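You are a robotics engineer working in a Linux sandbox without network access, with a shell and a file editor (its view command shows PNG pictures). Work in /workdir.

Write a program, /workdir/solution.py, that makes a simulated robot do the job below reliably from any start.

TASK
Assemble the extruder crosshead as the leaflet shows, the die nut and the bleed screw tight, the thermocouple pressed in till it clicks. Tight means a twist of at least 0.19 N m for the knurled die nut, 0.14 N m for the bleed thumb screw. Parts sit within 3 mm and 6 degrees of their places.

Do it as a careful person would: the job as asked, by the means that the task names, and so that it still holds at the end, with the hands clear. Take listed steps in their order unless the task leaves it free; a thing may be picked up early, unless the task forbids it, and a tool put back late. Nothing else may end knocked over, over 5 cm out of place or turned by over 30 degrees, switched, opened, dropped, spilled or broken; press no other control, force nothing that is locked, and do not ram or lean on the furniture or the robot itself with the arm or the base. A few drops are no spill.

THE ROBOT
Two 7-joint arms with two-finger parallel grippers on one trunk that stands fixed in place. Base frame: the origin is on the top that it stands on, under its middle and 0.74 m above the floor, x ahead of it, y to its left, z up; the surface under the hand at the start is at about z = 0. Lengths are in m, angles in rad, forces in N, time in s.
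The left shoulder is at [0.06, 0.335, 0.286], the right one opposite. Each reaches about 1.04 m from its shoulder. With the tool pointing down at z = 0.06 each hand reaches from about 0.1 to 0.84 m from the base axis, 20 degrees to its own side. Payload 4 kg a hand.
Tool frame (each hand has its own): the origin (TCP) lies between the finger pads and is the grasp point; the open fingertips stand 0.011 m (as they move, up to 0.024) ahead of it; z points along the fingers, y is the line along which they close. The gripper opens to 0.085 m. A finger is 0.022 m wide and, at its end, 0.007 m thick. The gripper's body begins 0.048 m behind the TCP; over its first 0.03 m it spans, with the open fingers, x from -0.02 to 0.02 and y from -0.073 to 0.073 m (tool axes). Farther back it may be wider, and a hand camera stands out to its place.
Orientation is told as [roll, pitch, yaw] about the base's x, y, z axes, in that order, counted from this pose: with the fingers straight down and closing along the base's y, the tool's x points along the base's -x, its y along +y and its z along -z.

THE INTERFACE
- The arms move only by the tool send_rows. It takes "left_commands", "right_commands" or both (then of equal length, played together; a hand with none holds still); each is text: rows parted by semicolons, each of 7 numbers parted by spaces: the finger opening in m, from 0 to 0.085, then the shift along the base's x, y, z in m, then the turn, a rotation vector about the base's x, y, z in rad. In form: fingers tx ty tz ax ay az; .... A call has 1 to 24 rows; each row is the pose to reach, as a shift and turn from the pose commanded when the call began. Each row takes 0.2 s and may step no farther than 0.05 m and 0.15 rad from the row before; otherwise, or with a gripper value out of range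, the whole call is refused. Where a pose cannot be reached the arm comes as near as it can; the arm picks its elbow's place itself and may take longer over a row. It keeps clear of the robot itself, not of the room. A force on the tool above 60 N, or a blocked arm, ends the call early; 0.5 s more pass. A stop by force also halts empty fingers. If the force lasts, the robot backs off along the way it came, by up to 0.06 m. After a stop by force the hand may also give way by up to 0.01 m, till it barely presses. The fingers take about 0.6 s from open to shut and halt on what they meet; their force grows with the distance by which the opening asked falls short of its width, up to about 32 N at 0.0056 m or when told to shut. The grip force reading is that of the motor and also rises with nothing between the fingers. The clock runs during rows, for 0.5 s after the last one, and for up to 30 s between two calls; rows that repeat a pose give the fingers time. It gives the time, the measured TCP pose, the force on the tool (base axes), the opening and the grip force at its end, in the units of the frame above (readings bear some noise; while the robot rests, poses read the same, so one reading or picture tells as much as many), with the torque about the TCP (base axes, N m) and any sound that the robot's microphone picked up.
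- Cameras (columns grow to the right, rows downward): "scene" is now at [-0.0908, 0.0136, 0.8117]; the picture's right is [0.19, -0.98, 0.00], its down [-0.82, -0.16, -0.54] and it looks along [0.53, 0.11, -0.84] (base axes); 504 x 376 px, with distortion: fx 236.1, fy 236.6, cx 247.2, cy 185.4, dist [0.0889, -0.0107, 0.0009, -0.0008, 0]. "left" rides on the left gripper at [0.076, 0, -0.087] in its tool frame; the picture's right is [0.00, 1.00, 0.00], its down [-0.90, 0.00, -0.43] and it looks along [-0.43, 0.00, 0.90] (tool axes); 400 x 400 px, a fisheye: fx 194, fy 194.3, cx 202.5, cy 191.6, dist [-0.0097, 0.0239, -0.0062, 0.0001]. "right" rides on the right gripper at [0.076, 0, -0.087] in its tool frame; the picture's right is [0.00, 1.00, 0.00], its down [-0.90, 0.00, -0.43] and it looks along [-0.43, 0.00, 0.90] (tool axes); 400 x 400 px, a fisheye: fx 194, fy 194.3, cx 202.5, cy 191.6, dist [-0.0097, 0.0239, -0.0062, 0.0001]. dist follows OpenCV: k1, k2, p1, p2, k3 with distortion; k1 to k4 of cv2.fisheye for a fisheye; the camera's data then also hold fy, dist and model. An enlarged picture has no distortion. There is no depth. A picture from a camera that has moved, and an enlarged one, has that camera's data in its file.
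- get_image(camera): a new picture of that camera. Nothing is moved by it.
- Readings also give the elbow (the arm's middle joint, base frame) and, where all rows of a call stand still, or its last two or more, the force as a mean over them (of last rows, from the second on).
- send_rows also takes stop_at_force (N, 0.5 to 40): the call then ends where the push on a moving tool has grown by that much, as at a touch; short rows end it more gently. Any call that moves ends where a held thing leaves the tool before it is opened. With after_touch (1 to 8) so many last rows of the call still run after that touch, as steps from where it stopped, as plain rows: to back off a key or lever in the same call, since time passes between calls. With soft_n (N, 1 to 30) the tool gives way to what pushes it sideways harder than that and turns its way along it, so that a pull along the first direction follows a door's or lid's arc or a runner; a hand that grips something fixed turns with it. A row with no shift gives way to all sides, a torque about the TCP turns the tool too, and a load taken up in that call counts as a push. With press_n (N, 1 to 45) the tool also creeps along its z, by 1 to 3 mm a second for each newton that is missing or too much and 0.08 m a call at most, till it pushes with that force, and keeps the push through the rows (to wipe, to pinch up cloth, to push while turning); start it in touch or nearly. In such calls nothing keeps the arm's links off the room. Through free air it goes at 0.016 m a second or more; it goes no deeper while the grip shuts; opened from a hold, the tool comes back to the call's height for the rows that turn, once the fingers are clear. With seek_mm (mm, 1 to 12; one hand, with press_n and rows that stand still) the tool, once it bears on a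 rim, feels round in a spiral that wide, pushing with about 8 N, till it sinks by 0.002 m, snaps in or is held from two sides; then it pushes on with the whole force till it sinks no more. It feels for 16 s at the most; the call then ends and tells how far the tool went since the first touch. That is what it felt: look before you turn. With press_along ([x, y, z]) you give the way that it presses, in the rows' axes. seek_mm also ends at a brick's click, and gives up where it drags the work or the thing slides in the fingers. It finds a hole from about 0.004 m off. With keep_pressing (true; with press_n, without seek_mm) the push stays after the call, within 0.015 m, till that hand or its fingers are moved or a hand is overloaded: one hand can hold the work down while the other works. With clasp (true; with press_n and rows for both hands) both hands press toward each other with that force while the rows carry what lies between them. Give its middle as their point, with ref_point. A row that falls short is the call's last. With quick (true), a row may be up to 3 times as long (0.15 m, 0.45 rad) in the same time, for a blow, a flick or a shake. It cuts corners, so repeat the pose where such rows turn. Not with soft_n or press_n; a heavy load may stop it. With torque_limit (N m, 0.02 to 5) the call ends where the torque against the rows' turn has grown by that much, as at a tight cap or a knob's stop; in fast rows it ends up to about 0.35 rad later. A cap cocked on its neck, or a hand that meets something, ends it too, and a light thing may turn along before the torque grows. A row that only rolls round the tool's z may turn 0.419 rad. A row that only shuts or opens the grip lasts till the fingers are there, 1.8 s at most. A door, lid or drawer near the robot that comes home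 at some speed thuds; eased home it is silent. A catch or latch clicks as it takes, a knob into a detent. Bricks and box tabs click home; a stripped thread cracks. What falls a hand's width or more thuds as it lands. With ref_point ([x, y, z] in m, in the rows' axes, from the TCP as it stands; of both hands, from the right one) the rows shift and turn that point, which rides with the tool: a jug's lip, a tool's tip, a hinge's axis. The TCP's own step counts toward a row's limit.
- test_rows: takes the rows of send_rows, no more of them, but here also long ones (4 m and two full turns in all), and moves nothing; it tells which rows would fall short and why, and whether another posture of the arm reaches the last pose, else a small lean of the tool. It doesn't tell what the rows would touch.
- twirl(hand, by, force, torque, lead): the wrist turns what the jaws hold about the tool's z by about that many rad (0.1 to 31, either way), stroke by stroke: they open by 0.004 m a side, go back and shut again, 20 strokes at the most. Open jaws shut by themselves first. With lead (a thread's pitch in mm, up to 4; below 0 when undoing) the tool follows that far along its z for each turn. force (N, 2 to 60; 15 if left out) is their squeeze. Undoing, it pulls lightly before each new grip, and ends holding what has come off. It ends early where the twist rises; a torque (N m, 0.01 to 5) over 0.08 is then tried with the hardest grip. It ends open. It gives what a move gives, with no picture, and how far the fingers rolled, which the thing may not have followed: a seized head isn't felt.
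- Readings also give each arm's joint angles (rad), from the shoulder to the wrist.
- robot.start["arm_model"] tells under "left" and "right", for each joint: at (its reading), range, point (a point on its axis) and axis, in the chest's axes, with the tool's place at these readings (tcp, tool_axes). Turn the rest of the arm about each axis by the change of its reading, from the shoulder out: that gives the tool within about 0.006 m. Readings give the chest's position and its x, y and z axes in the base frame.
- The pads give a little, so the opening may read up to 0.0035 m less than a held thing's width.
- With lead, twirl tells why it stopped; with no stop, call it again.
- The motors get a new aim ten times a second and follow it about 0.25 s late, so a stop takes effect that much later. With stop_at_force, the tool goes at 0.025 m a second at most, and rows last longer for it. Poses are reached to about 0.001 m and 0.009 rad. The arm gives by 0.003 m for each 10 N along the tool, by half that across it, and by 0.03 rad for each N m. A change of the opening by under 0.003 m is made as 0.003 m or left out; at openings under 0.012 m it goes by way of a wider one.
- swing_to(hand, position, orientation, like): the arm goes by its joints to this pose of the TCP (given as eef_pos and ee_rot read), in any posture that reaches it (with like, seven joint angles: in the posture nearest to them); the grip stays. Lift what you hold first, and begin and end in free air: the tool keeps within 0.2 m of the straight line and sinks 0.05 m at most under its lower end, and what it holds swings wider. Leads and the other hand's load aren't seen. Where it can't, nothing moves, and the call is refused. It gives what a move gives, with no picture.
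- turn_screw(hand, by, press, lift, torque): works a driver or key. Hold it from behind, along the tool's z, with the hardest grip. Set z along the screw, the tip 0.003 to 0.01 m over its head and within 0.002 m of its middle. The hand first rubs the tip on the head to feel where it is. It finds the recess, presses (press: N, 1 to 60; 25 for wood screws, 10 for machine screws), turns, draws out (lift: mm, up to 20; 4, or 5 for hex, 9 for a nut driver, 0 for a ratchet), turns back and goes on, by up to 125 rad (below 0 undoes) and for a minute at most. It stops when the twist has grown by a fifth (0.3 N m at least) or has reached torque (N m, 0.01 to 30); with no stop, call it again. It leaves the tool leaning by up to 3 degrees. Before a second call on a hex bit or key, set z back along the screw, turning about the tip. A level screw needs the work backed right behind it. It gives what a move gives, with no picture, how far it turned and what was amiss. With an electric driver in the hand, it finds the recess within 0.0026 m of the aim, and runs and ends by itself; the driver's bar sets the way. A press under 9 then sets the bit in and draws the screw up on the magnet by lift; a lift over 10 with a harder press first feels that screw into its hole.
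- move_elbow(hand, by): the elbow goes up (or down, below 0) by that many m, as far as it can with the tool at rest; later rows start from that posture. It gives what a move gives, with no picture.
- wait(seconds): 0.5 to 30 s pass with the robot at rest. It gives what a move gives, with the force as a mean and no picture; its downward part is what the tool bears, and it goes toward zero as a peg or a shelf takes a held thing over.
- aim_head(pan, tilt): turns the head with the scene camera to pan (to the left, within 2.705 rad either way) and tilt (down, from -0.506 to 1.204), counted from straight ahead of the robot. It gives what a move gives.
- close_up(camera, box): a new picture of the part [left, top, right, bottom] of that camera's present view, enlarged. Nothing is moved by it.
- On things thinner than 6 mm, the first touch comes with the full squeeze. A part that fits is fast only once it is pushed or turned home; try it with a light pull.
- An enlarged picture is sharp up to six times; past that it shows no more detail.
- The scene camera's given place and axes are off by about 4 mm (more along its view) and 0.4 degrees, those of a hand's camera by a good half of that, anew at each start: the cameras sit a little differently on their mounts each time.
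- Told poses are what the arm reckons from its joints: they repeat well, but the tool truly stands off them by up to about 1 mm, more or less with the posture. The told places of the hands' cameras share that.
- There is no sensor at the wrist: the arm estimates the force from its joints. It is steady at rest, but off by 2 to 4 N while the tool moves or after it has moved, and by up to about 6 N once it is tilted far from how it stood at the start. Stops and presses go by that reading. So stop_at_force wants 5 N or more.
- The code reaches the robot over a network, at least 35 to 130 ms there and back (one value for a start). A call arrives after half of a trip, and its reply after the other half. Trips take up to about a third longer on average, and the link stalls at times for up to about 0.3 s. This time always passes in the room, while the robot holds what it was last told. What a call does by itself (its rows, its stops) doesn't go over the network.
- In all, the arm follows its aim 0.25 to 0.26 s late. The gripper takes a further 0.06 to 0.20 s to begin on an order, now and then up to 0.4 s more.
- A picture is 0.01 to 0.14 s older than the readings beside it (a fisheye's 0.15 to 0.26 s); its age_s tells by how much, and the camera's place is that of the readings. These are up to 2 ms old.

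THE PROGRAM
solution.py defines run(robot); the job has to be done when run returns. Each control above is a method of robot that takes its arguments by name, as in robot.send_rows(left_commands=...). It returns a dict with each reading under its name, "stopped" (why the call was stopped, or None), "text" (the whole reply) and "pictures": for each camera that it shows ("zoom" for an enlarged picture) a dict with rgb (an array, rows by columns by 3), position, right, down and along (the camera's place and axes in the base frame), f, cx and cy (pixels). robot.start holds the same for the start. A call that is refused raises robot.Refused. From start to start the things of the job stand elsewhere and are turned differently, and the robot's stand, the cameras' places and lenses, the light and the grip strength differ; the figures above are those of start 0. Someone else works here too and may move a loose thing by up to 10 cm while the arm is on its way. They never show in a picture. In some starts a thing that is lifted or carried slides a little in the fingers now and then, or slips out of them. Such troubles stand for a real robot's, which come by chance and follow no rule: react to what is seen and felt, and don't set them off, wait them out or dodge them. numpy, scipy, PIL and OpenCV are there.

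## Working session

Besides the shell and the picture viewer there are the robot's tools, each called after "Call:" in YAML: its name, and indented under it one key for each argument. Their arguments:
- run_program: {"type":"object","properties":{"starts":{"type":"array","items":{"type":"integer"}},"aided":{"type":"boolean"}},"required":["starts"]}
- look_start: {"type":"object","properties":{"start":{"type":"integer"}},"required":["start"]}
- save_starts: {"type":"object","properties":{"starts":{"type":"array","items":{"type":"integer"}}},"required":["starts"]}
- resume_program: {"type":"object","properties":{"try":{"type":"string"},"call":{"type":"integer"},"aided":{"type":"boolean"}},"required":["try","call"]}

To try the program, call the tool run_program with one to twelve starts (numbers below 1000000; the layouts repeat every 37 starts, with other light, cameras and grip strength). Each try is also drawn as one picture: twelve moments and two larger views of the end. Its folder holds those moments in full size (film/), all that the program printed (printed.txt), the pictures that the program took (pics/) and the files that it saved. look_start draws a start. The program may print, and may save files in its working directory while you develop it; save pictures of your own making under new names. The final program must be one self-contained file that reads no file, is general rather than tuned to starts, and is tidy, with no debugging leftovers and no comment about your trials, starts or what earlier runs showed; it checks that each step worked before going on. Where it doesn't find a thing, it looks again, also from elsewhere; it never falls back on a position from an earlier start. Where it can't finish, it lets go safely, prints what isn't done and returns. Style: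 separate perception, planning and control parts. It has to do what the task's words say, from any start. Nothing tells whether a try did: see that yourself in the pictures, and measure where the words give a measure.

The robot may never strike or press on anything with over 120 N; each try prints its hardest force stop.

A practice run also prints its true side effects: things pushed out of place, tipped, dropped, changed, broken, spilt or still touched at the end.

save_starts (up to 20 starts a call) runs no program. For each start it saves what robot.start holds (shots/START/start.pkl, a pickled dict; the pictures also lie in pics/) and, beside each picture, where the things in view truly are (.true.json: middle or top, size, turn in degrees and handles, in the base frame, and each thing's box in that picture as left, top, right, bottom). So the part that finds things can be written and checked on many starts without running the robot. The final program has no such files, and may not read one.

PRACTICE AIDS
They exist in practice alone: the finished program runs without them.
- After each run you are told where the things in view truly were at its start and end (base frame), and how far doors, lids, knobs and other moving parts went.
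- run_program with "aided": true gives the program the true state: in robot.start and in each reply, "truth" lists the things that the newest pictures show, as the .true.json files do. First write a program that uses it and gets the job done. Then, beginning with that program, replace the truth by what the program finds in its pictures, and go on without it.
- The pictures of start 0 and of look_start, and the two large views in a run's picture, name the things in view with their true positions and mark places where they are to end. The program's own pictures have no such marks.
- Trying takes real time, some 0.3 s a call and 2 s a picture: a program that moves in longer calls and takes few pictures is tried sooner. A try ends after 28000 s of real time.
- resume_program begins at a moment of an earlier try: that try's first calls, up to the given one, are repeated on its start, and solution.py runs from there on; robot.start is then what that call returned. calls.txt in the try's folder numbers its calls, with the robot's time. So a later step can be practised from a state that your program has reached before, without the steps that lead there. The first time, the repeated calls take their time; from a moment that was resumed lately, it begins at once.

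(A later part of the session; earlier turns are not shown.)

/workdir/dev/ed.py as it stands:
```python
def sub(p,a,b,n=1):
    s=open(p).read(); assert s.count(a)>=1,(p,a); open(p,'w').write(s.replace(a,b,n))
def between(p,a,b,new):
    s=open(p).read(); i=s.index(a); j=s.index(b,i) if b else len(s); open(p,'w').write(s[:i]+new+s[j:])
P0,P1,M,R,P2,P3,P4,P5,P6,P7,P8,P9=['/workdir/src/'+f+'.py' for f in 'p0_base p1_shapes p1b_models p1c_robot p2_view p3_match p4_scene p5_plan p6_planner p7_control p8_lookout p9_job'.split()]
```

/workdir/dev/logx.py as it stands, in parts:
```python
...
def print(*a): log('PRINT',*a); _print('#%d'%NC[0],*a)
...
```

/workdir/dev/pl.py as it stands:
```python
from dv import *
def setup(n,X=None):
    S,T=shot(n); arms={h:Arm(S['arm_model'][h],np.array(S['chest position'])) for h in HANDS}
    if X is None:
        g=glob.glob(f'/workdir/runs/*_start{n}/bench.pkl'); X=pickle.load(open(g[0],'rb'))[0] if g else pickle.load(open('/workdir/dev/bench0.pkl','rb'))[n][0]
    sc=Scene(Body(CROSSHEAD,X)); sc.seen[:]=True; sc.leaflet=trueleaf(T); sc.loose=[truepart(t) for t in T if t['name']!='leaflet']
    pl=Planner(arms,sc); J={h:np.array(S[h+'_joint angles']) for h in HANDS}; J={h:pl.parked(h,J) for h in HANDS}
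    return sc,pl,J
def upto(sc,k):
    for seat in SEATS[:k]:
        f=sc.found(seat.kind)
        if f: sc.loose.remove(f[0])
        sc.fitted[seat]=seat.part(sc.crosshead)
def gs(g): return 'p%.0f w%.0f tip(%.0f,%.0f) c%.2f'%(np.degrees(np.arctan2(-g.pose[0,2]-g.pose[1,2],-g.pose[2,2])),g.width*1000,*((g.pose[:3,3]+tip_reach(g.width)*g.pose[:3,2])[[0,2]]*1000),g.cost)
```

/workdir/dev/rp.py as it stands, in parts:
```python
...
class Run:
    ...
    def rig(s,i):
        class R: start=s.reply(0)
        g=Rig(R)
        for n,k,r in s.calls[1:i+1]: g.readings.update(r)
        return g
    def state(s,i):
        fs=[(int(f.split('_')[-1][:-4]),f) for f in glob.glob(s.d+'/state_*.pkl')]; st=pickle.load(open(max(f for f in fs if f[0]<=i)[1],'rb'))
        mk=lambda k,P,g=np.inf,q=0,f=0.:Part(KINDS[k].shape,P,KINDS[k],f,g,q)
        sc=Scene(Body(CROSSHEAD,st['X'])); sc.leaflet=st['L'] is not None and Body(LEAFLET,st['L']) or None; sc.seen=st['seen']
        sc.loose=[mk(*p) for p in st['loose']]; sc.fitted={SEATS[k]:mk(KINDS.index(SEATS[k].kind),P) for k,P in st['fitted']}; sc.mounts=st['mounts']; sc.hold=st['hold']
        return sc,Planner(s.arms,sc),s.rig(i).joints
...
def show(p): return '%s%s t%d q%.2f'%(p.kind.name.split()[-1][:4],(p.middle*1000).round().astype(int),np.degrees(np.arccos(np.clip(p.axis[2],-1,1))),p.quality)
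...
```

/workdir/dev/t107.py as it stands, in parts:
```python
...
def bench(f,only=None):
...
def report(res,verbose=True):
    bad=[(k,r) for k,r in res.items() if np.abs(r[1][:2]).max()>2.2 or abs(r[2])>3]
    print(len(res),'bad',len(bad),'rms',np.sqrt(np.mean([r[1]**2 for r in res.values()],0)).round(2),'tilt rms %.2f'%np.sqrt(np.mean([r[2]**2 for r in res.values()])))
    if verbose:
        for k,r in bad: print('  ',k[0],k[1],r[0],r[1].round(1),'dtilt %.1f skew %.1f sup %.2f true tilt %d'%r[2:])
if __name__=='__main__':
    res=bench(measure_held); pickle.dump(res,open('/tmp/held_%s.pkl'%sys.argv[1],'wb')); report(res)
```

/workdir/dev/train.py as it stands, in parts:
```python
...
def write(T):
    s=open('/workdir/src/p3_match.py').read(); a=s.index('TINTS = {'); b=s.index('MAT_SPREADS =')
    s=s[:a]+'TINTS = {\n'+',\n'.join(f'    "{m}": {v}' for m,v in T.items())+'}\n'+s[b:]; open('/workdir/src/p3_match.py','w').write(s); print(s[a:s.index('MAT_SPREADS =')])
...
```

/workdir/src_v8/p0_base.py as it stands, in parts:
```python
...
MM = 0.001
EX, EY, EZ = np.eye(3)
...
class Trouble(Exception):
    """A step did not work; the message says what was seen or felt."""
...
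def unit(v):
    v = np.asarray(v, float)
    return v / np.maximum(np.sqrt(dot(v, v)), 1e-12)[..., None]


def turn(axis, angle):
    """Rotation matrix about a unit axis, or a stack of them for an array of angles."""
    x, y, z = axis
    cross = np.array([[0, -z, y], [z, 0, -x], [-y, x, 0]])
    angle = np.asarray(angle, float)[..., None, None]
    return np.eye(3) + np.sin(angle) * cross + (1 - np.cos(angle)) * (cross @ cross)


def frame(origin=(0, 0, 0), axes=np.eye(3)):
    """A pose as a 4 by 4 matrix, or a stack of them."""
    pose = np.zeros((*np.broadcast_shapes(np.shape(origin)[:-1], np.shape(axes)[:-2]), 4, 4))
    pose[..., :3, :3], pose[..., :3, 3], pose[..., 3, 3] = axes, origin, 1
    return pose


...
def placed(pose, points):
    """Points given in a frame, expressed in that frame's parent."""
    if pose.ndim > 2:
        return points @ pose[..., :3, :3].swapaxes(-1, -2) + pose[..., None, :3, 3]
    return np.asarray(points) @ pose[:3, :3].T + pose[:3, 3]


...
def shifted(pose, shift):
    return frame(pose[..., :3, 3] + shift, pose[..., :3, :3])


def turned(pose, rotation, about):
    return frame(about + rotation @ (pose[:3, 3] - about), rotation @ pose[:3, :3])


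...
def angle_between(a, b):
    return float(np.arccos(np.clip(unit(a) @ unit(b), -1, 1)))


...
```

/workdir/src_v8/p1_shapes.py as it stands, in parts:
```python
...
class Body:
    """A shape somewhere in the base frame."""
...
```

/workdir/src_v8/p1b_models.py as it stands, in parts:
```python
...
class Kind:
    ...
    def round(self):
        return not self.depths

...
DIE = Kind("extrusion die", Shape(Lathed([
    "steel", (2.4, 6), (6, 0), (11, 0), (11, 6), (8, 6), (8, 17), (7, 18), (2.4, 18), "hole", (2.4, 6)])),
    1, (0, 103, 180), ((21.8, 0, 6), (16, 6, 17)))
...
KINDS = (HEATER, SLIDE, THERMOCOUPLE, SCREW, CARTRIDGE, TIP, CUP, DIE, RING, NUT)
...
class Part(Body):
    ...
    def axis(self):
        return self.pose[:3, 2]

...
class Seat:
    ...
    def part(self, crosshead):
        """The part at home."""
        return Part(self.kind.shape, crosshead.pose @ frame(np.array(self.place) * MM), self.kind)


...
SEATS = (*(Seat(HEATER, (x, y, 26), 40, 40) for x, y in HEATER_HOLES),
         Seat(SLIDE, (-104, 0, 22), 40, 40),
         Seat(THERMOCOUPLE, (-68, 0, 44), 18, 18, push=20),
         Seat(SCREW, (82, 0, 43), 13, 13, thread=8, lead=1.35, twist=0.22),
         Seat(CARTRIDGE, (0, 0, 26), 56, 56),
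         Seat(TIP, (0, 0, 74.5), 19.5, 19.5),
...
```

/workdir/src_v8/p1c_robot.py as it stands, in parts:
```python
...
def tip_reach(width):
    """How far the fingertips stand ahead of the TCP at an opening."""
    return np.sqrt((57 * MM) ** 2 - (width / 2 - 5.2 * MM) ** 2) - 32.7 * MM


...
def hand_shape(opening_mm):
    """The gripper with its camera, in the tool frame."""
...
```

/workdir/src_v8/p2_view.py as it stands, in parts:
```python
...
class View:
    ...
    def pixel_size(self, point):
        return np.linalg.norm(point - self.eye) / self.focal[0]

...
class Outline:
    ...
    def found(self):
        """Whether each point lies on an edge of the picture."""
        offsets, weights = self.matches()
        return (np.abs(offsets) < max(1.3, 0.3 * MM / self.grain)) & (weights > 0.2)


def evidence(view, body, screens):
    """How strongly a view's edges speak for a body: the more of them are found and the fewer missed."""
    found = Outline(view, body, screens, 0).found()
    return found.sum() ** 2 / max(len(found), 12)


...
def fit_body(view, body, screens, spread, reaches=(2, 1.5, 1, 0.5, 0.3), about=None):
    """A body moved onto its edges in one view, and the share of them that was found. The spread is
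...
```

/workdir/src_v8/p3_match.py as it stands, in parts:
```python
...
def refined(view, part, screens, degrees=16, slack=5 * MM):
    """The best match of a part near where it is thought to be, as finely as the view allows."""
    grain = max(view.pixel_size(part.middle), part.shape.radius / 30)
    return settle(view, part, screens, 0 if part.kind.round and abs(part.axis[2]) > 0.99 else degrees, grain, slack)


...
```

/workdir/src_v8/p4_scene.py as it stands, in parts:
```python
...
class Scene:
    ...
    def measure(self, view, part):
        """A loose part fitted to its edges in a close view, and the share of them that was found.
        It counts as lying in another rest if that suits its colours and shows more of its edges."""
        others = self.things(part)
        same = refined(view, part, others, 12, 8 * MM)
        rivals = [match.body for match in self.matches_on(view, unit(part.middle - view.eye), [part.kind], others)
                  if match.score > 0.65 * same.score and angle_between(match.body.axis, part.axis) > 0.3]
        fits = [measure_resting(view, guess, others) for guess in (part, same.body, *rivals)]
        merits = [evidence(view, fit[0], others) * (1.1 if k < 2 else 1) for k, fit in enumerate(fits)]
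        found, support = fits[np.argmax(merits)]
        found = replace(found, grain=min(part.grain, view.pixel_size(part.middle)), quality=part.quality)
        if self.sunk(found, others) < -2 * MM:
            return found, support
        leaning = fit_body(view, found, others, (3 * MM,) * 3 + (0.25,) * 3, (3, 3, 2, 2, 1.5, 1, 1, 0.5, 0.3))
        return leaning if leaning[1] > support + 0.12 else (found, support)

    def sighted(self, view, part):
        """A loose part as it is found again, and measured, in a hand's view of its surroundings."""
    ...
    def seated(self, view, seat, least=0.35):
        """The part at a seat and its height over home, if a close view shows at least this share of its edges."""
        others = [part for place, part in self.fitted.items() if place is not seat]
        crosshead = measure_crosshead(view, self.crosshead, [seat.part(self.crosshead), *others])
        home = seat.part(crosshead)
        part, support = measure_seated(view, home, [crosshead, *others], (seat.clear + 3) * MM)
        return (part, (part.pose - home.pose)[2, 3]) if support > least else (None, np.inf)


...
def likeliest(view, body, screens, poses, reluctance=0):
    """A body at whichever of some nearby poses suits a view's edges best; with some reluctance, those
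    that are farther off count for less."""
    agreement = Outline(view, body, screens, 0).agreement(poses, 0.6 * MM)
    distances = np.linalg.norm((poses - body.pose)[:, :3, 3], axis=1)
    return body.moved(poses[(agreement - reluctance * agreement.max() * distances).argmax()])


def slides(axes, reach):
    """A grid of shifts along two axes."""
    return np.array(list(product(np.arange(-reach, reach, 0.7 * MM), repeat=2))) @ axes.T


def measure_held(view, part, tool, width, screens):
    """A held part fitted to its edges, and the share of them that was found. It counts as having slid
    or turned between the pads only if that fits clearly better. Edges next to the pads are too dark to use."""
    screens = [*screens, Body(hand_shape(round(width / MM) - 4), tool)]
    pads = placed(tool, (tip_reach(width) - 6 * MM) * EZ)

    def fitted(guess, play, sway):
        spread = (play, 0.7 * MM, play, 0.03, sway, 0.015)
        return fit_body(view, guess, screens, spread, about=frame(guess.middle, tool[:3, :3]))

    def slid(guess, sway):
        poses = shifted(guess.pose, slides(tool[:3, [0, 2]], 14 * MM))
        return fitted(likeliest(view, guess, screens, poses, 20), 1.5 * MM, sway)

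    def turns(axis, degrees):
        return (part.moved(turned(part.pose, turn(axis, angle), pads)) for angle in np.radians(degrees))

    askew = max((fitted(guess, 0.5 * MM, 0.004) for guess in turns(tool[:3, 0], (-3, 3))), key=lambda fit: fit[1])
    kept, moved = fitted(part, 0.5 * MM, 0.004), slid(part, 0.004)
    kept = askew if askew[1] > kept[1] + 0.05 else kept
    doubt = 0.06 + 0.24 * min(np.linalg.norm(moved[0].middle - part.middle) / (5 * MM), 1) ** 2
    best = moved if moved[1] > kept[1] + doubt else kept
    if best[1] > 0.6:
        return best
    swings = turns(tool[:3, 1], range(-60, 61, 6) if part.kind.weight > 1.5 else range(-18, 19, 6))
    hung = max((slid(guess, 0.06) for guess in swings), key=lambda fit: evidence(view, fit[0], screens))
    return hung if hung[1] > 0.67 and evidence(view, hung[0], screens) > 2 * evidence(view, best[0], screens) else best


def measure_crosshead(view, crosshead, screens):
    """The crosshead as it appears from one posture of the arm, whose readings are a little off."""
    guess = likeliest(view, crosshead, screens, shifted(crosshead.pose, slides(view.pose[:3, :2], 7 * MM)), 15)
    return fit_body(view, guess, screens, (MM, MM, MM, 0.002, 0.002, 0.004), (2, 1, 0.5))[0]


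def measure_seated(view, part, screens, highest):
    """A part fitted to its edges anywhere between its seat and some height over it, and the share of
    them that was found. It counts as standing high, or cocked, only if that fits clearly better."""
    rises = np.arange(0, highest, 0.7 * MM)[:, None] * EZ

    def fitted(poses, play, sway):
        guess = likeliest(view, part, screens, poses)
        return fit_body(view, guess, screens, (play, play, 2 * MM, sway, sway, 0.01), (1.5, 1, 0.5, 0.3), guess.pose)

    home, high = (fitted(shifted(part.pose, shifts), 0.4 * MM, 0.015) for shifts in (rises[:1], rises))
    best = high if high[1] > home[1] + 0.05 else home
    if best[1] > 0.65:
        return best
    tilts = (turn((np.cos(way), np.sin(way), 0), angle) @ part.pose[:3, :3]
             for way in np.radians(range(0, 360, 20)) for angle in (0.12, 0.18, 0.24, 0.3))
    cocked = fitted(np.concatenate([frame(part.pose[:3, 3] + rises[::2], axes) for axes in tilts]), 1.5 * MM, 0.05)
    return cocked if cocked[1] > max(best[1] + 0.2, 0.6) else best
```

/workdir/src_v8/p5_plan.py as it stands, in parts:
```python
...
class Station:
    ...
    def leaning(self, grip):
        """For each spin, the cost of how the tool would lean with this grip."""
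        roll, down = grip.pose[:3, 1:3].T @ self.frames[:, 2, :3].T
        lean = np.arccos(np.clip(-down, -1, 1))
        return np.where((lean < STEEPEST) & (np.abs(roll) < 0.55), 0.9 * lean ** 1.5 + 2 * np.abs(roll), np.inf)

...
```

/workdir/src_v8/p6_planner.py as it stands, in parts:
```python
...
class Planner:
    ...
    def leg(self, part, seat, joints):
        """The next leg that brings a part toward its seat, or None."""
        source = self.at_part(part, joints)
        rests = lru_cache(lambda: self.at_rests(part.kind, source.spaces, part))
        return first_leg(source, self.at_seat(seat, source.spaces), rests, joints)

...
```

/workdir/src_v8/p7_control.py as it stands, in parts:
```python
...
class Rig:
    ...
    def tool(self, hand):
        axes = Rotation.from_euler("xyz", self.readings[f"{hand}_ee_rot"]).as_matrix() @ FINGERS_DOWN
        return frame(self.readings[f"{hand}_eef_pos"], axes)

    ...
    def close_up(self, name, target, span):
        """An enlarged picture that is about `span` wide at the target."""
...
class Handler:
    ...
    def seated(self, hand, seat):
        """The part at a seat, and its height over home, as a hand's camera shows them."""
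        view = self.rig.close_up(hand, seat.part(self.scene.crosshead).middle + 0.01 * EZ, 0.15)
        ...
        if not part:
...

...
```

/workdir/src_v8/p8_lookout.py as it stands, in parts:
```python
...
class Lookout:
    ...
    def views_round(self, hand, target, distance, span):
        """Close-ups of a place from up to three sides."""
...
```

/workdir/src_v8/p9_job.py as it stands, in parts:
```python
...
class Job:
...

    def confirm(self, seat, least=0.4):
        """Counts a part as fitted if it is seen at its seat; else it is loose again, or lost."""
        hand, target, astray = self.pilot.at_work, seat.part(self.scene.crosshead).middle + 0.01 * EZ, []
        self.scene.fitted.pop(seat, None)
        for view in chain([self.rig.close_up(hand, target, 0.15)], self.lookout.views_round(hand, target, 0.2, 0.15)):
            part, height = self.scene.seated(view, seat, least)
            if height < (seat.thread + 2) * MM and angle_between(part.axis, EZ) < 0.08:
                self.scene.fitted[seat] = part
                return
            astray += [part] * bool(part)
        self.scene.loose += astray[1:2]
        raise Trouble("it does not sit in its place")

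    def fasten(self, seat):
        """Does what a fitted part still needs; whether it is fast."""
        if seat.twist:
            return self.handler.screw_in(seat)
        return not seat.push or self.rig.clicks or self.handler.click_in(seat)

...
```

```bash
cd /workdir/dev; export OMP_NUM_THREADS=1 OPENBLAS_NUM_THREADS=1; cat > t108.py <<'E'
from t107 import *
import time
def measure_held2(view, part, tool, width, screens, M0=0.05, LOW=0.8, M1=0.12):
    screens = [*screens, Body(hand_shape(round(width / MM) - 4), tool)]
    pads, closing = placed(tool, (tip_reach(width) - 6 * MM) * EZ), tool[:3, 1]
    sideways = unit(np.cross(closing, part.axis))

    def fitted(guess, play=0.5 * MM, sway=0.004):
        spread = (play, 0.7 * MM, play, 0.03, sway, 0.015)
        return fit_body(view, guess, screens, spread, about=frame(guess.middle, tool[:3, :3]))

    def slid(guess, sway=0.004):
        poses = shifted(guess.pose, slides(tool[:3, [0, 2]], 14 * MM))
        return fitted(likeliest(view, guess, screens, poses, 20), 1.5 * MM, sway)

    def turns(body, axis, degrees):
        return [body.moved(turned(body.pose, turn(axis, angle), pads)) for angle in np.radians(degrees)]

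    def merit(fit):
        return evidence(view, fit[0], screens)

    square, = turns(part, sideways, [np.degrees(np.arcsin(part.axis @ closing))])
    square = square.moved(shifted(square.pose, (pads - square.middle) @ closing * closing))
    assert abs(square.axis@closing)<1e-6
    kept = fitted(square)
    askew = max(map(fitted, [part, *turns(square, sideways, (-3, 3))]), key=lambda fit: fit[1])
    kept = askew if askew[1] > kept[1] + M0 else kept
    moved = slid(kept[0])
    doubt = 0.06 + 0.24 * min(np.linalg.norm(moved[0].middle - part.middle) / (5 * MM), 1) ** 2
    best = moved if moved[1] > kept[1] + doubt else kept
    if best[1] > LOW:
        return best
    swings = turns(square, closing, range(-60, 61, 6) if part.kind.weight > 1.5 else range(-18, 19, 6))
    hung = max((slid(guess, 0.06) for guess in swings + turns(square, sideways, (-18, -14, -10, -6, 6, 10, 14, 18))), key=merit)
    clear = hung[1] > max(0.67, best[1] + M1) and merit(hung) > (1.3 if hung[1] > 0.85 else 2) * merit(best)
    if VERB: print('    ',KINDS.index(part.kind),'best %.2f %.0f hung %.2f %.0f'%(best[1],merit(best),hung[1],merit(hung)),'turn %.0f'%np.degrees(angle_between(hung[0].axis,best[0].axis)),'shift %.1f'%(1000*np.linalg.norm(hung[0].middle-best[0].middle)),clear) if hung[1]>best[1]+.08 else 0
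    return hung if clear else best
VERB=1
if __name__=='__main__':
    res=bench(measure_held2); pickle.dump(res,open('/tmp/held_B.pkl','wb')); report(res)
E
time python3 t108.py
```

```text
     2 best 0.54 19 hung 0.77 41 turn 15 shift 3.9 True
     2 best 0.51 17 hung 0.87 52 turn 14 shift 3.9 True
     2 best 0.53 18 hung 0.88 52 turn 14 shift 4.0 True
     3 best 0.74 47 hung 0.91 69 turn 5 shift 1.8 True
     0 best 0.61 38 hung 0.93 94 turn 7 shift 2.6 True
     0 best 0.54 32 hung 0.89 88 turn 7 shift 2.9 True
     5 best 0.68 32 hung 0.82 48 turn 2 shift 0.5 False
     3 best 0.72 47 hung 0.88 68 turn 1 shift 1.6 True
     0 best 0.72 51 hung 0.80 62 turn 7 shift 1.1 False
     2 best 0.55 24 hung 0.64 32 turn 1 shift 2.0 False
     3 best 0.79 54 hung 0.90 73 turn 2 shift 1.7 False
     3 best 0.76 51 hung 0.84 64 turn 3 shift 2.2 False
     4 best 0.68 90 hung 0.92 161 turn 3 shift 2.0 True
     6 best 0.64 72 hung 0.77 103 turn 2 shift 0.9 False
     7 best 0.69 38 hung 0.94 69 turn 5 shift 1.9 True
     0 best 0.63 37 hung 0.90 76 turn 3 shift 1.3 True
     0 best 0.54 27 hung 0.88 64 turn 13 shift 6.0 True
     1 best 0.55 34 hung 0.83 83 turn 0 shift 5.9 True
     2 best 0.73 48 hung 0.88 75 turn 4 shift 1.4 True
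     2 best 0.78 42 hung 0.89 53 turn 4 shift 1.4 False
     2 best 0.57 22 hung 0.92 60 turn 6 shift 1.9 True
     2 best 0.76 42 hung 0.89 59 turn 1 shift 0.9 True
     2 best 0.68 34 hung 0.78 44 turn 4 shift 1.0 False
     2 best 0.72 41 hung 0.84 56 turn 0 shift 2.4 False
     2 best 0.73 45 hung 0.87 60 turn 2 shift 0.4 True
     7 best 0.49 21 hung 0.94 85 turn 17 shift 2.0 True
     7 best 0.73 51 hung 0.92 85 turn 3 shift 0.7 True
     3 best 0.64 35 hung 0.73 51 turn 14 shift 3.1 False
     3 best 0.67 39 hung 0.82 65 turn 12 shift 2.6 False
     3 best 0.70 43 hung 0.84 71 turn 16 shift 3.6 False
     3 best 0.57 28 hung 0.77 58 turn 19 shift 3.8 True
     3 best 0.72 50 hung 0.83 67 turn 2 shift 0.7 False
     3 best 0.66 38 hung 0.76 52 turn 7 shift 1.3 False
     3 best 0.79 53 hung 0.90 67 turn 2 shift 0.5 False
     8 best 0.42 37 hung 0.94 169 turn 18 shift 2.4 True
     8 best 0.35 23 hung 0.99 176 turn 15 shift 4.6 True
     8 best 0.51 45 hung 0.91 142 turn 7 shift 1.2 True
     8 best 0.66 51 hung 0.86 139 turn 0 shift 0.4 True
     8 best 0.52 50 hung 0.92 172 turn 13 shift 1.9 True
     8 best 0.78 100 hung 0.86 125 turn 1 shift 0.5 False
     8 best 0.70 82 hung 0.88 122 turn 8 shift 2.7 True
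     8 best 0.73 53 hung 0.82 109 turn 2 shift 0.5 False
     8 best 0.76 56 hung 0.85 116 turn 4 shift 1.1 False
     8 best 0.74 55 hung 0.84 113 turn 1 shift 0.5 False
     8 best 0.68 54 hung 0.79 114 turn 0 shift 1.7 False
     8 best 0.66 51 hung 0.77 110 turn 0 shift 1.3 False
1028 bad 45 rms [0.96 0.62 1.55] tilt rms 1.10
   016_start20 164 slid [-2.3 -0.2 -5. ] dtilt 0.1 skew -0.1 sup 0.79 true tilt 0
   016_start20 408 tip [-2.4 -0.3  0.9] dtilt 0.1 skew 0.2 sup 0.92 true tilt 0
   016_start22 168 slid [ 2.3 -0.5 -4.9] dtilt 0.6 skew 0.3 sup 0.86 true tilt 0
   016_start23 206 slid [ 5.1  0.1 -2.1] dtilt -0.2 skew -0.0 sup 0.80 true tilt 86
   016_start23 212 slid [ 4.3 -0.  -3.3] dtilt 0.2 skew -0.1 sup 0.84 true tilt 0
   016_start32 312 tip [0.5 0.8 0.3] dtilt 3.2 skew -0.2 sup 0.87 true tilt 84
   018_start116 150 ther [-2.4  1.3  0.6] dtilt 1.6 skew -0.5 sup 0.69 true tilt 92
   018_start37 123 heat [-2.4  0.7 -2.2] dtilt 4.1 skew 0.2 sup 0.88 true tilt 11
   018_start37 127 heat [-2.2  0.7 -2.1] dtilt 3.7 skew -0.0 sup 0.88 true tilt 0
   018_start43 163 slid [-2.3 -0.6 -4.5] dtilt 0.6 skew 0.5 sup 0.82 true tilt 0
   018_start43 168 slid [-2.4 -1.2 -4.1] dtilt 0.3 skew 0.7 sup 0.75 true tilt 0
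   018_start54 395 cup [-2.4  0.2  0.8] dtilt 0.4 skew -0.4 sup 0.76 true tilt 90
   018_start54 477 die [-2.3 -0.7  0.6] dtilt 0.1 skew 0.0 sup 0.93 true tilt 0
   018_start54 482 die [-2.6 -0.5  1.2] dtilt 1.3 skew -0.4 sup 0.94 true tilt 16
   018_start55 129 slid [-2.2  1.1 -4.9] dtilt 0.0 skew 1.1 sup 0.80 true tilt 1
   018_start55 132 slid [-2.3  0.  -5.4] dtilt 0.2 skew 0.9 sup 0.79 true tilt 0
   018_start55 139 slid [-2.5  0.4 -5.2] dtilt 0.1 skew 1.0 sup 0.84 true tilt 0
   018_start55 230 scre [-1.2  3.3 -0.1] dtilt -9.5 skew 0.4 sup 0.64 true tilt 19
   018_start55 234 scre [-1.3  2.7  0.3] dtilt -13.7 skew 3.2 sup 0.67 true tilt 14
   018_start55 236 scre [-1.1  2.4  0.1] dtilt -13.7 skew 3.5 sup 0.70 true tilt 14
   018_start55 277 scre [-2.6 -0.5 -0.9] dtilt -6.6 skew 18.4 sup 0.69 true tilt 11
   018_start55 281 scre [-1.5  2.  -0.5] dtilt 11.2 skew 2.8 sup 0.73 true tilt 4
   018_start55 283 scre [-1.6  2.7 -0.2] dtilt 15.3 skew -0.3 sup 0.66 true tilt 3
   018_start66 141 slid [-4.3  0.6 -3.6] dtilt 0.3 skew -0.1 sup 0.84 true tilt 0
   018_start66 144 slid [-3.3 -0.1 -4.3] dtilt 0.0 skew 0.0 sup 0.82 true tilt 0
   018_start66 146 slid [-3.7  0.1 -3.7] dtilt 0.1 skew -0.0 sup 0.84 true tilt 0
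   018_start66 453 ring [-2.4 -0.6  0.9] dtilt 0.2 skew -0.0 sup 0.97 true tilt 0
   018_start66 460 ring [-2.5 -0.3  1.3] dtilt -0.9 skew -0.1 sup 0.94 true tilt 19
   018_start66 464 ring [-2.4 -0.6  2. ] dtilt 0.1 skew -0.1 sup 0.97 true tilt 0
   018_start66 471 ring [-2.8 -0.   1.6] dtilt -0.2 skew -0.5 sup 0.99 true tilt 15
   018_start66 475 ring [-3.  -0.7  2.3] dtilt 0.0 skew -0.6 sup 0.96 true tilt 0
   018_start66 477 ring [-3.1 -0.7  2.4] dtilt 0.1 skew -0.4 sup 0.97 true tilt 0
   018_start66 482 ring [-3.2 -1.2  2.3] dtilt -0.6 skew -1.1 sup 0.91 true tilt 8
   018_start66 484 ring [-3.1 -0.3  2.6] dtilt -0.0 skew -1.0 sup 0.94 true tilt 7
   018_start66 489 ring [-3.  -1.2  2. ] dtilt -0.1 skew -0.9 sup 0.92 true tilt 7
   018_start66 491 ring [-3.4 -0.4  2.3] dtilt -0.6 skew -1.0 sup 0.93 true tilt 8
   018_start66 496 ring [-3.3 -0.6  2.5] dtilt -0.0 skew -0.0 sup 0.93 true tilt 7
   018_start66 498 ring [-3.  -0.9  2.4] dtilt -0.0 skew 0.1 sup 0.93 true tilt 7
   018_start66 503 ring [-2.5 -0.8  2.5] dtilt 0.1 skew 0.0 sup 0.90 true tilt 7
   018_start66 505 ring [-3.1 -0.8  2.6] dtilt 0.2 skew 0.1 sup 0.93 true tilt 7
   018_start66 604 ring [-2.3 -0.2  1.9] dtilt 0.7 skew 1.1 sup 0.88 true tilt 7
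   018_start66 612 ring [-2.5  0.5  1.9] dtilt 0.1 skew 1.3 sup 0.89 true tilt 0
   018_start66 619 ring [-2.2  0.1  2.2] dtilt -0.5 skew 0.4 sup 0.79 true tilt 1
   018_start87 178 slid [ 2.4  0.4 -5.6] dtilt 0.0 skew -0.3 sup 0.83 true tilt 0
   018_start87 180 slid [ 2.4  0.1 -5.4] dtilt 0.1 skew -0.3 sup 0.84 true tilt 0
real	5m13.766s
user	4m58.225s
sys	0m18.625s
```

```bash
cd /workdir/dev; export OMP_NUM_THREADS=1 OPENBLAS_NUM_THREADS=1; cat ed.py; cat > e1.py <<'E'
from ed import *
s=open(P4).read()
a=s.index('def measure_held'); b=s.index('def measure_crosshead')
s=s[:a]+'''def measure_held(view, part, tool, width, screens):
    """A held part fitted to its edges, and the share of them that was found. It counts as askew, or as having
    slid or swung between the pads, only if that fits clearly better. Edges next to the pads are too dark to use."""
    screens = [*screens, Body(hand_shape(round(width / MM) - 4), tool)]
    pads, closing = placed(tool, (tip_reach(width) - 6 * MM) * EZ), tool[:3, 1]
    sideways = unit(np.cross(closing, part.axis))

    def fitted(guess, play=0.5 * MM, sway=0.004):
        spread = (play, 0.7 * MM, play, max(sway, 0.03), sway, max(sway / 2, 0.015))
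        return fit_body(view, guess, screens, spread, about=frame(guess.middle, tool[:3, :3]))

    def slid(guess, sway=0.004):
        poses = shifted(guess.pose, slides(tool[:3, [0, 2]], 14 * MM))
        return fitted(likeliest(view, guess, screens, poses, 20), 1.5 * MM, sway)

    def turns(body, axis, degrees):
        return [body.moved(turned(body.pose, turn(axis, angle), pads)) for angle in np.radians(degrees)]

    def merit(fit):
        return evidence(view, fit[0], screens)

    square = part.moved(turned(part.pose, turn(sideways, np.arcsin(part.axis @ closing)), pads))
    square = square.moved(shifted(square.pose, (pads - square.middle) @ closing * closing))
    askew = max(map(fitted, [part, *turns(square, sideways, (-3, 3))]), key=lambda fit: fit[1])
    kept = clearly_better(askew, fitted(square), 0.05)
    moved = slid(kept[0])
    best = clearly_better(moved, kept, 0.06 + 0.24 * min(np.linalg.norm(moved[0].middle - part.middle) / 0.005, 1) ** 2)
    if best[1] > 0.8:
        return best
    swings = turns(square, closing, range(-60, 61, 6) if part.kind.weight > 1.5 else range(-18, 19, 6))
    skews = turns(square, sideways, (-18, -14, -10, -6, 6, 10, 14, 18))
    hung = max((slid(guess, 0.06) for guess in swings + skews), key=merit)
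    return clearly_better(hung, best, 0.1) if hung[1] > 0.67 and merit(hung) > 1.25 * merit(best) else best


'''+s[b:]
s=s.replace('''def slides(axes, reach):''','''def clearly_better(fit, plain_fit, margin):
    """A fit if the share of edges that it finds beats a plainer fit's by a margin; else that one."""
    return fit if fit[1] > plain_fit[1] + margin else plain_fit


def slides(axes, reach):''')
s=s.replace('''    best = high if high[1] > home[1] + 0.05 else home
    if best[1] > 0.65:
''','''    best = clearly_better(high, home, 0.05)
    if best[1] > 0.8:
''')
s=s.replace('''    return cocked if cocked[1] > max(best[1] + 0.2, 0.6) else best''','''    return clearly_better(cocked, best, 0.2) if cocked[1] > 0.6 else best''')
s=s.replace("        return leaning if leaning[1] > support + 0.12 else (found, support)","        return clearly_better(leaning, (found, support), 0.12)")
open(P4,'w').write(s)
E
python3 e1.py; time python3 t107.py C | grep -v "slid\|ring"
```

```text
def sub(p,a,b,n=1):
    s=open(p).read(); assert s.count(a)>=1,(p,a); open(p,'w').write(s.replace(a,b,n))
def between(p,a,b,new):
    s=open(p).read(); i=s.index(a); j=s.index(b,i) if b else len(s); open(p,'w').write(s[:i]+new+s[j:])
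P0,P1,M,R,P2,P3,P4,P5,P6,P7,P8,P9=['/workdir/src/'+f+'.py' for f in 'p0_base p1_shapes p1b_models p1c_robot p2_view p3_match p4_scene p5_plan p6_planner p7_control p8_lookout p9_job'.split()]
1028 bad 46 rms [0.95 0.59 1.57] tilt rms 0.66
   016_start20 272 ther [ 1.4  0.3 -0.6] dtilt 3.3 skew 0.3 sup 0.91 true tilt 2
   016_start20 274 ther [ 1.5  0.8 -0.5] dtilt 4.2 skew -3.0 sup 0.74 true tilt 2
   016_start20 279 ther [0.6 0.4 0.1] dtilt 3.6 skew 0.5 sup 0.75 true tilt 2
   016_start20 281 ther [ 1.1 -0.2  0.3] dtilt 3.6 skew -0.1 sup 0.79 true tilt 2
   016_start20 408 tip [-2.4 -0.3  0.9] dtilt 0.1 skew 0.2 sup 0.92 true tilt 0
   016_start32 312 tip [0.5 0.8 0.3] dtilt 3.2 skew -0.2 sup 0.87 true tilt 84
   018_start116 150 ther [-2.4  1.3  0.6] dtilt 1.6 skew -0.5 sup 0.69 true tilt 92
   018_start37 123 heat [-2.3  0.7 -2.3] dtilt 4.2 skew 0.2 sup 0.85 true tilt 11
   018_start37 127 heat [-2.1  0.7 -2.2] dtilt 3.7 skew -0.0 sup 0.87 true tilt 0
   018_start54 395 cup [-2.4  0.2  0.8] dtilt 0.4 skew -0.4 sup 0.76 true tilt 90
   018_start54 477 die [-2.3 -0.7  0.6] dtilt 0.1 skew 0.0 sup 0.93 true tilt 0
   018_start54 482 die [-2.6 -0.5  1.3] dtilt 1.3 skew -0.7 sup 0.94 true tilt 16
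   018_start54 493 die [-3.5 -0.5  3.3] dtilt -3.3 skew 0.0 sup 0.83 true tilt 4
   018_start54 495 die [-3.4 -0.4  3.2] dtilt -2.3 skew -0.1 sup 0.85 true tilt 3
   018_start55 277 scre [-1.2 -0.4 -1.8] dtilt -5.5 skew 18.7 sup 0.70 true tilt 11
real	4m49.845s
user	4m36.420s
sys	0m16.379s
```

```bash
cd /workdir/dev; export OMP_NUM_THREADS=1 OPENBLAS_NUM_THREADS=1; cat > e2.py <<'E'
from ed import *
sub(P4,'''        return (part, (part.pose - home.pose)[2, 3]) if support > least else (None, np.inf)''',
'''        part = replace(part, grain=view.pixel_size(part.middle), quality=support)
        return (part, (part.pose - home.pose)[2, 3]) if support > least else (None, np.inf)''')
between(P9,'    def confirm(','    def fasten(','''    def confirm(self, seat, least=0.4):
        """Counts a part as fitted if it is seen at its seat, and no clearer view has shown it out of place;
        else it is loose again, or lost."""
        hand, target, astray = self.pilot.at_work, seat.part(self.scene.crosshead).middle + 0.01 * EZ, []
        self.scene.fitted.pop(seat, None)
        for view in chain([self.rig.close_up(hand, target, 0.15)], self.lookout.views_round(hand, target, 0.2, 0.15)):
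            part, height = self.scene.seated(view, seat, least)
            sits = height < (seat.thread + 2) * MM and angle_between(part.axis, EZ) < 0.08
            if sits and all(part.quality > rival.quality - 0.15 for rival in astray):
                self.scene.fitted[seat] = part
                return
            astray += [part] * bool(part)
        if len(astray) > 1:
            self.scene.loose.append(max(astray, key=lambda part: part.quality))
        raise Trouble("it does not sit in its place")

''')
E
python3 e2.py; cat > t109.py <<'E'
from rp import *
r=Run('018_start66'); seat=SEATS[10]; assert seat.kind is DIE
sc,pl,J=r.state(376); sc.fitted.pop(seat,None); found=[]
for i in (376,379,382,385,389,392,395,398,402,405,408,411,428,431,434,437):
    p,h=sc.seated(r.view(i),seat,.4); print(i,p and show(p),'%.1f'%(h*1000),[ (t['centre'],t['tilt']) for t in r.calls[i][2].get('truth',[]) if t['name']=='extrusion die']); found.append(p)
best=max(found[:4],key=lambda p:p.quality)
for i in (388,401,414,427):
    sc.loose=[q for q in sc.loose if q.kind is not DIE]+[best]
    try: p=sc.sighted(r.view(i),best); print(i,show(p), pl.leg(p,seat,J) is not None)
    except Trouble as e: print(i,e)
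E
python3 t109.py; cat t25.py
```

```text
376 die[249 -60 120] t16 q0.93 0.9 [([0.248, -0.06, 0.12], 19)]
379 die[248 -59 119] t17 q0.95 0.3 [([0.248, -0.06, 0.12], 19)]
382 die[249 -59 122] t18 q0.95 3.6 [([0.248, -0.06, 0.12], 19)]
385 die[249 -59 121] t19 q0.96 2.6 [([0.248, -0.06, 0.12], 19)]
389 die[248 -60 122] t18 q0.95 3.6 [([0.248, -0.06, 0.12], 19)]
392 die[248 -59 122] t19 q0.95 3.3 [([0.248, -0.06, 0.12], 19)]
395 die[249 -59 120] t16 q0.91 1.5 [([0.248, -0.06, 0.12], 19)]
398 die[248 -59 119] t17 q0.95 0.3 [([0.248, -0.06, 0.12], 19)]
402 die[249 -59 119] t17 q0.92 0.2 [([0.248, -0.06, 0.12], 19)]
405 die[248 -59 119] t17 q0.97 0.4 [([0.248, -0.06, 0.12], 19)]
408 die[249 -59 120] t17 q0.95 1.4 [([0.248, -0.06, 0.12], 19)]
411 die[249 -59 122] t20 q0.98 3.5 [([0.248, -0.06, 0.12], 19)]
428 die[249 -59 119] t17 q0.94 0.3 [([0.248, -0.06, 0.12], 19)]
431 die[249 -59 119] t17 q0.96 0.4 [([0.248, -0.06, 0.12], 19)]
434 die[249 -59 120] t17 q0.94 1.4 [([0.248, -0.06, 0.12], 19)]
437 die[248 -59 122] t19 q0.97 3.5 [([0.248, -0.06, 0.12], 19)]
388 the extrusion die is no longer where it was
401 the extrusion die is no longer where it was
414 the extrusion die is no longer where it was
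427 the extrusion die is no longer where it was
from rp import *
# random cramped placements: is there a way?
from collections import Counter
rng=np.random.default_rng(int(sys.argv[1])); C=Counter()
def ls(l): return l and '%s %s %s lean %.0f cost %.1f'%(l.hand[0],gs(l.grip),'ROUGH' if l.grip.rough else '',np.degrees(np.arccos(min(1,-l.pick.tool[2,2]))),l.cost)
for it in range(int(sys.argv[2])):
    n=int(rng.integers(37)); sc,pl,J=setup(n); k=int(rng.integers(len(SEATS))); upto(sc,k); seat=SEATS[k]; f=sc.found(seat.kind)
    if not f: continue
    old=f[0]; sc.loose.remove(old); rests=seat.kind.rests(); mode=sys.argv[3]
    for _ in range(3000):
        rest=rests[rng.integers(len(rests))]; at=old.middle*(1,1,0)+np.r_[rng.uniform(-.1,.1,2),0]
        if mode=='near': at=placed(sc.crosshead.pose,(rng.uniform(-.43,.16),rng.uniform(-.11,.11),0))
        p=Part(seat.kind.shape,frame(at,turn(EZ,rng.uniform(0,6.3)))@rest,seat.kind,quality=1.)
        g=-sc.sunk(p,sc.things()+sc.bulky()+pl.stands)
        if g>0.0003 and sc.inset(at)>0.04 and (mode!='near' or g<0.008): break
    sc.loose.append(p); t=time.process_time(); leg=pl.leg(p,seat,J); res='leg'
    if not leg:
        c=pl.clearing(p,seat,J); res='none' if not c else 'self' if c[0] is p else 'other'
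        print(n,res,show(p),'X',(local(sc.crosshead.pose,p.middle)*1000).round(),(p.axis@sc.crosshead.pose[:3,:3]).round(1),'gap %.0f'%(g*1000),c and ls(c[1]),'%.1fs'%(time.process_time()-t),flush=True)
    C[res]+=1
print(C)
```

```bash
cd /workdir/dev; export OMP_NUM_THREADS=1 OPENBLAS_NUM_THREADS=1; sed -n 60,188p ../src/p3_match.py; cat > t109.py <<'E'
from rp import *
r=Run('018_start66'); seat=SEATS[10]; assert seat.kind is DIE
sc,pl,J=r.state(376); sc.fitted.pop(seat,None); found=[]
last=None
for i in range(376,len(r.calls)):
    t=[ (t['centre'],t['tilt']) for t in r.calls[i][2].get('truth',[]) if t['name']=='extrusion die']
    if t and t!=last: print(i,t); last=t
best,h=sc.seated(r.view(385),seat,.4)
for i in (388,401,414,427):
    v=r.view(i); m=refined(v,best,sc.screens(best),0,8*MM); print(i,m.in_sight,m.quality,m.score,show(m.body), sc.measure(v,best)[1],show(sc.measure(v,best)[0]))
E
python3 t109.py
```

```text
    def odds(self, look):
        """Log odds for one look; a screen may hide what is sought, so it speaks less against it."""
        if look not in self.known:
            ratio = np.clip(self.likelihood(look) / self.plain, np.where(self.backed, 0.3, 0.08), 12)
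            self.known[look] = np.float32(np.log(ratio) * self.open)
        return self.known[look]


def looks_of(body, eye, rays):
    """The range at which each of a grid of sight lines meets the body, and what it shows there: twice
    the material's number, plus one where the surface mirrors what is above; below zero for a miss."""
    flat, toward = rays.reshape(-1, 3), body.middle - eye
    ranges, looks = np.full(len(flat), np.inf), np.full(len(flat), -1)
    near = np.flatnonzero(toward @ toward - (flat @ toward) ** 2 < body.shape.radius ** 2)
    if len(near):
        ranges[near], normals, materials = body.hit(eye, flat[near])
        looks[near] = 2 * materials + (flat[near, 2] > 2 * dot(flat[near], normals) * normals[:, 2])
    return ranges.reshape(rays.shape[:2]), looks.reshape(rays.shape[:2])


def square(view, centre, grain, half):
    """A square grid of points round a centre, facing the view's eye."""
    axes, steps = axes_along(centre - view.eye), np.arange(-half, half + 1) * grain
    return centre + steps[None, :, None] * axes[:, 0] + steps[:, None, None] * axes[:, 1]


@dataclass
class Match:
    body: Body
    score: float        # the odds summed over its silhouette, in mm²
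    quality: float      # their mean over the part of the silhouette that is in sight
    in_sight: float     # that part's share


def slide_to_fit(view, guesses, screens, grain, slack):
    """Slides each of several bodies, all near one sight line, level to where its colours fit best.
    Returns the matches, the best first."""
    centre, play = np.mean([body.middle for body in guesses], axis=0), int(slack / grain)
    distance, sight = np.linalg.norm(centre - view.eye), unit(centre - view.eye)
    towards = [body.middle - view.eye for body in guesses]
    halves = [int((1.05 * body.shape.radius + np.linalg.norm(np.cross(toward, sight))) * distance / (toward @ sight)
                  / grain) + 1 for body, toward in zip(guesses, towards)]
    mid = max(halves) + play
    points = square(view, centre, grain, mid)
    patch, matches = Patch(view, points, screens), []
    for body, toward, half in zip(guesses, towards, halves):
        window, wide = slice(mid - half, mid + half + 1), slice(mid - half - play, mid + half + play + 1)
        ranges, looks = looks_of(body, view.eye, patch.rays[window, window])
        if body.floor:
            looks[view.eye[2] + ranges * patch.rays[window, window, 2] < body.floor] = -1
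        scores = sum(cv2.matchTemplate(patch.odds(look)[wide, wide], np.float32(looks == look), cv2.TM_CCORR)
                     for look in np.unique(looks[looks >= 0]))
        row, column = np.unravel_index(scores.argmax(), scores.shape)
        ray = toward + (points[mid - play + row, mid - play + column] - centre) * (toward @ sight) / distance
        seen = patch.open[wide, wide][row:row + len(looks), column:column + len(looks)][looks >= 0]
        matches.append(Match(body.moved(shifted(body.pose, ray * toward[2] / ray[2] - toward)),
                             scores.max() * (grain / MM) ** 2, scores.max() / max(seen.sum(), 1), seen.mean()))
    return sorted(matches, key=lambda match: -match.score)


def spun(body, angles):
    """Copies of a body turned about the upright through its middle."""
    return [body.moved(turned(body.pose, turn(EZ, angle), body.middle)) for angle in angles]


def ground(xs, ys, z):
    """A level grid of points."""
    return np.stack([*np.meshgrid(xs, ys), np.full((len(ys), len(xs)), z)], -1)


def settle(view, body, screens, degrees, grain, slack):
    """The best match of a body that is turned by up to so many degrees from where it is thought to be."""
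    angles = np.radians(np.linspace(-degrees, degrees, 9 if degrees else 1))
    return slide_to_fit(view, spun(body, angles), screens, grain, slack)[0]


def find_crosshead(view):
    """The crosshead, roughly, from a wide view: steel on a blue plate with the rack beside it."""
    points = ground(np.arange(0, 0.9, 0.005), np.arange(-0.6, 0.6, 0.005), 0.02)
    patch = Patch(view, points, [])
    blue, steel = (cv2.blur(np.maximum(patch.odds(2 * MATERIALS.index(name) + 1), 0), (31, 31))
                   for name in ("blue", "steel"))
    promise, best = np.minimum(blue, steel), (0, None)
    for _ in range(3):
        seed = points[np.unravel_index(promise.argmax(), promise.shape)] * (1, 1, 0)
        promise[np.linalg.norm(points - seed, axis=2) < 0.18] = 0
        guesses = spun(Body(CROSSHEAD, frame(seed)), np.radians(range(0, 360, 12)))
        for match in slide_to_fit(view, guesses, [], 6 * MM, 0.1)[:4]:
            rack = settle(view, Body(RACK, match.body.pose @ RACK_PLACE), [], 0, 6 * MM, 0.04)
            if match.quality > 0.4 and match.score + max(rack.score, 0) > best[0]:
                best = match.score + max(rack.score, 0), match.body
    return best[1] and settle(view, best[1], [], 10, 3 * MM, 0.03).body


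def find_leaflet(view, near, screens):
    """The match of the leaflet, which stands within a hand's breadth or two of a given pose."""
    rough = settle(view, Body(LEAFLET, near), screens, 28, 10 * MM, 0.2).body
    return settle(view, settle(view, rough, screens, 7, 6 * MM, 0.03).body, screens, 2, 4 * MM, 0.012)


def hypotheses(eye, ray, kinds, underside, floor):
    """Some kinds of part in every rest at one level, with their middles on a sight line."""
    for kind in kinds:
        for rest in kind.rests():
            part = Part(kind.shape, shifted(rest, underside * EZ), kind, floor)
            if underside == floor or (part.axis[2] > 0.99 and kind.foot < 6.5 * MM):
                part = part.moved(shifted(part.pose, eye + ray * (part.middle[2] - eye[2]) / ray[2] - part.middle))
                sweep = 360 if abs(part.axis[2]) < 0.99 else 1 if kind.round else 180
                yield from spun(part, np.radians(range(0, sweep, 30)))


def refined(view, part, screens, degrees=16, slack=5 * MM):
    """The best match of a part near where it is thought to be, as finely as the view allows."""
    grain = max(view.pixel_size(part.middle), part.shape.radius / 30)
    return settle(view, part, screens, 0 if part.kind.round and abs(part.axis[2]) > 0.99 else degrees, grain, slack)


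def identify(view, levels, screens, plausible):
    """The matches that best explain one place in a view, out of lists of guesses by level; the best first."""
    best = {}
    for guesses in filter(None, levels):
        for match in slide_to_fit(view, guesses, screens, 2 * MM, 0.03):
            key = match.body.kind, round(match.body.axis[2], 2), round(match.body.pose[2, 3], 3)
            if key not in best and match.score > 30 and plausible(match.body):
                best[key] = match
    rough = sorted(best.values(), key=lambda match: -match.score)
    fine = [refined(view, match.body, screens) for match in rough[:6] if match.score > rough[0].score / 2]
    return sorted((match for match in fine if plausible(match.body)), key=lambda match: -match.score)
376 [([0.248, -0.06, 0.12], 19)]
456 [([0.248, -0.06, 0.12], 20)]
457 [([0.248, -0.06, 0.119], 19)]
467 [([0.248, -0.059, 0.119], 19)]
468 [([0.248, -0.059, 0.119], 20)]
469 [([0.248, -0.059, 0.12], 22)]
478 [([0.248, -0.059, 0.119], 21)]
485 [([0.247, -0.06, 0.12], 22)]
486 [([0.247, -0.06, 0.119], 22)]
487 [([0.248, -0.06, 0.12], 21)]
492 [([0.246, -0.06, 0.12], 28)]
494 [([0.246, -0.06, 0.12], 27)]
499 [([0.246, -0.06, 0.12], 28)]
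500 [([0.246, -0.06, 0.119], 28)]
501 [([0.246, -0.06, 0.12], 28)]
506 [([0.247, -0.06, 0.119], 27)]
507 [([0.246, -0.06, 0.119], 27)]
508 [([0.246, -0.06, 0.12], 28)]
536 [([0.247, -0.06, 0.119], 26)]
537 [([0.247, -0.06, 0.119], 25)]
586 [([0.247, -0.06, 0.119], 24)]
587 [([0.247, -0.06, 0.119], 25)]
593 [([0.248, -0.06, 0.119], 22)]
600 [([0.248, -0.059, 0.119], 22)]
601 [([0.248, -0.059, 0.119], 21)]
614 [([0.248, -0.059, 0.119], 20)]
620 [([0.248, -0.059, 0.119], 19)]
622 [([0.249, -0.059, 0.12], 16)]
627 [([0.249, -0.059, 0.119], 17)]
628 [([0.25, -0.059, 0.12], 9)]
629 [([0.25, -0.059, 0.119], 8)]
635 [([0.251, -0.059, 0.12], 11)]
636 [([0.25, -0.059, 0.12], 10)]
641 [([0.25, -0.06, 0.119], 1)]
643 [([0.25, -0.06, 0.119], 2)]
669 [([0.25, -0.06, 0.119], 0)]
670 [([0.25, -0.06, 0.119], 1)]
388 1.0 -0.20454256771175006 -74.23803913580845 die[249 -60 121] t19 q0.96 0.9436619718309859 die[249 -60 121] t19 q0.96
401 1.0 -0.7186759487009186 -315.0542411340372 die[249 -59 121] t19 q0.96 0.96875 die[249 -59 121] t19 q0.96
414 1.0 -0.13242464354543976 -47.52637579212265 die[249 -59 121] t19 q0.96 0.9516129032258065 die[249 -60 121] t19 q0.96
427 1.0 -0.685474095719584 -302.6973953901487 die[249 -59 121] t19 q0.96 0.9696969696969697 die[249 -59 121] t19 q0.96
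```

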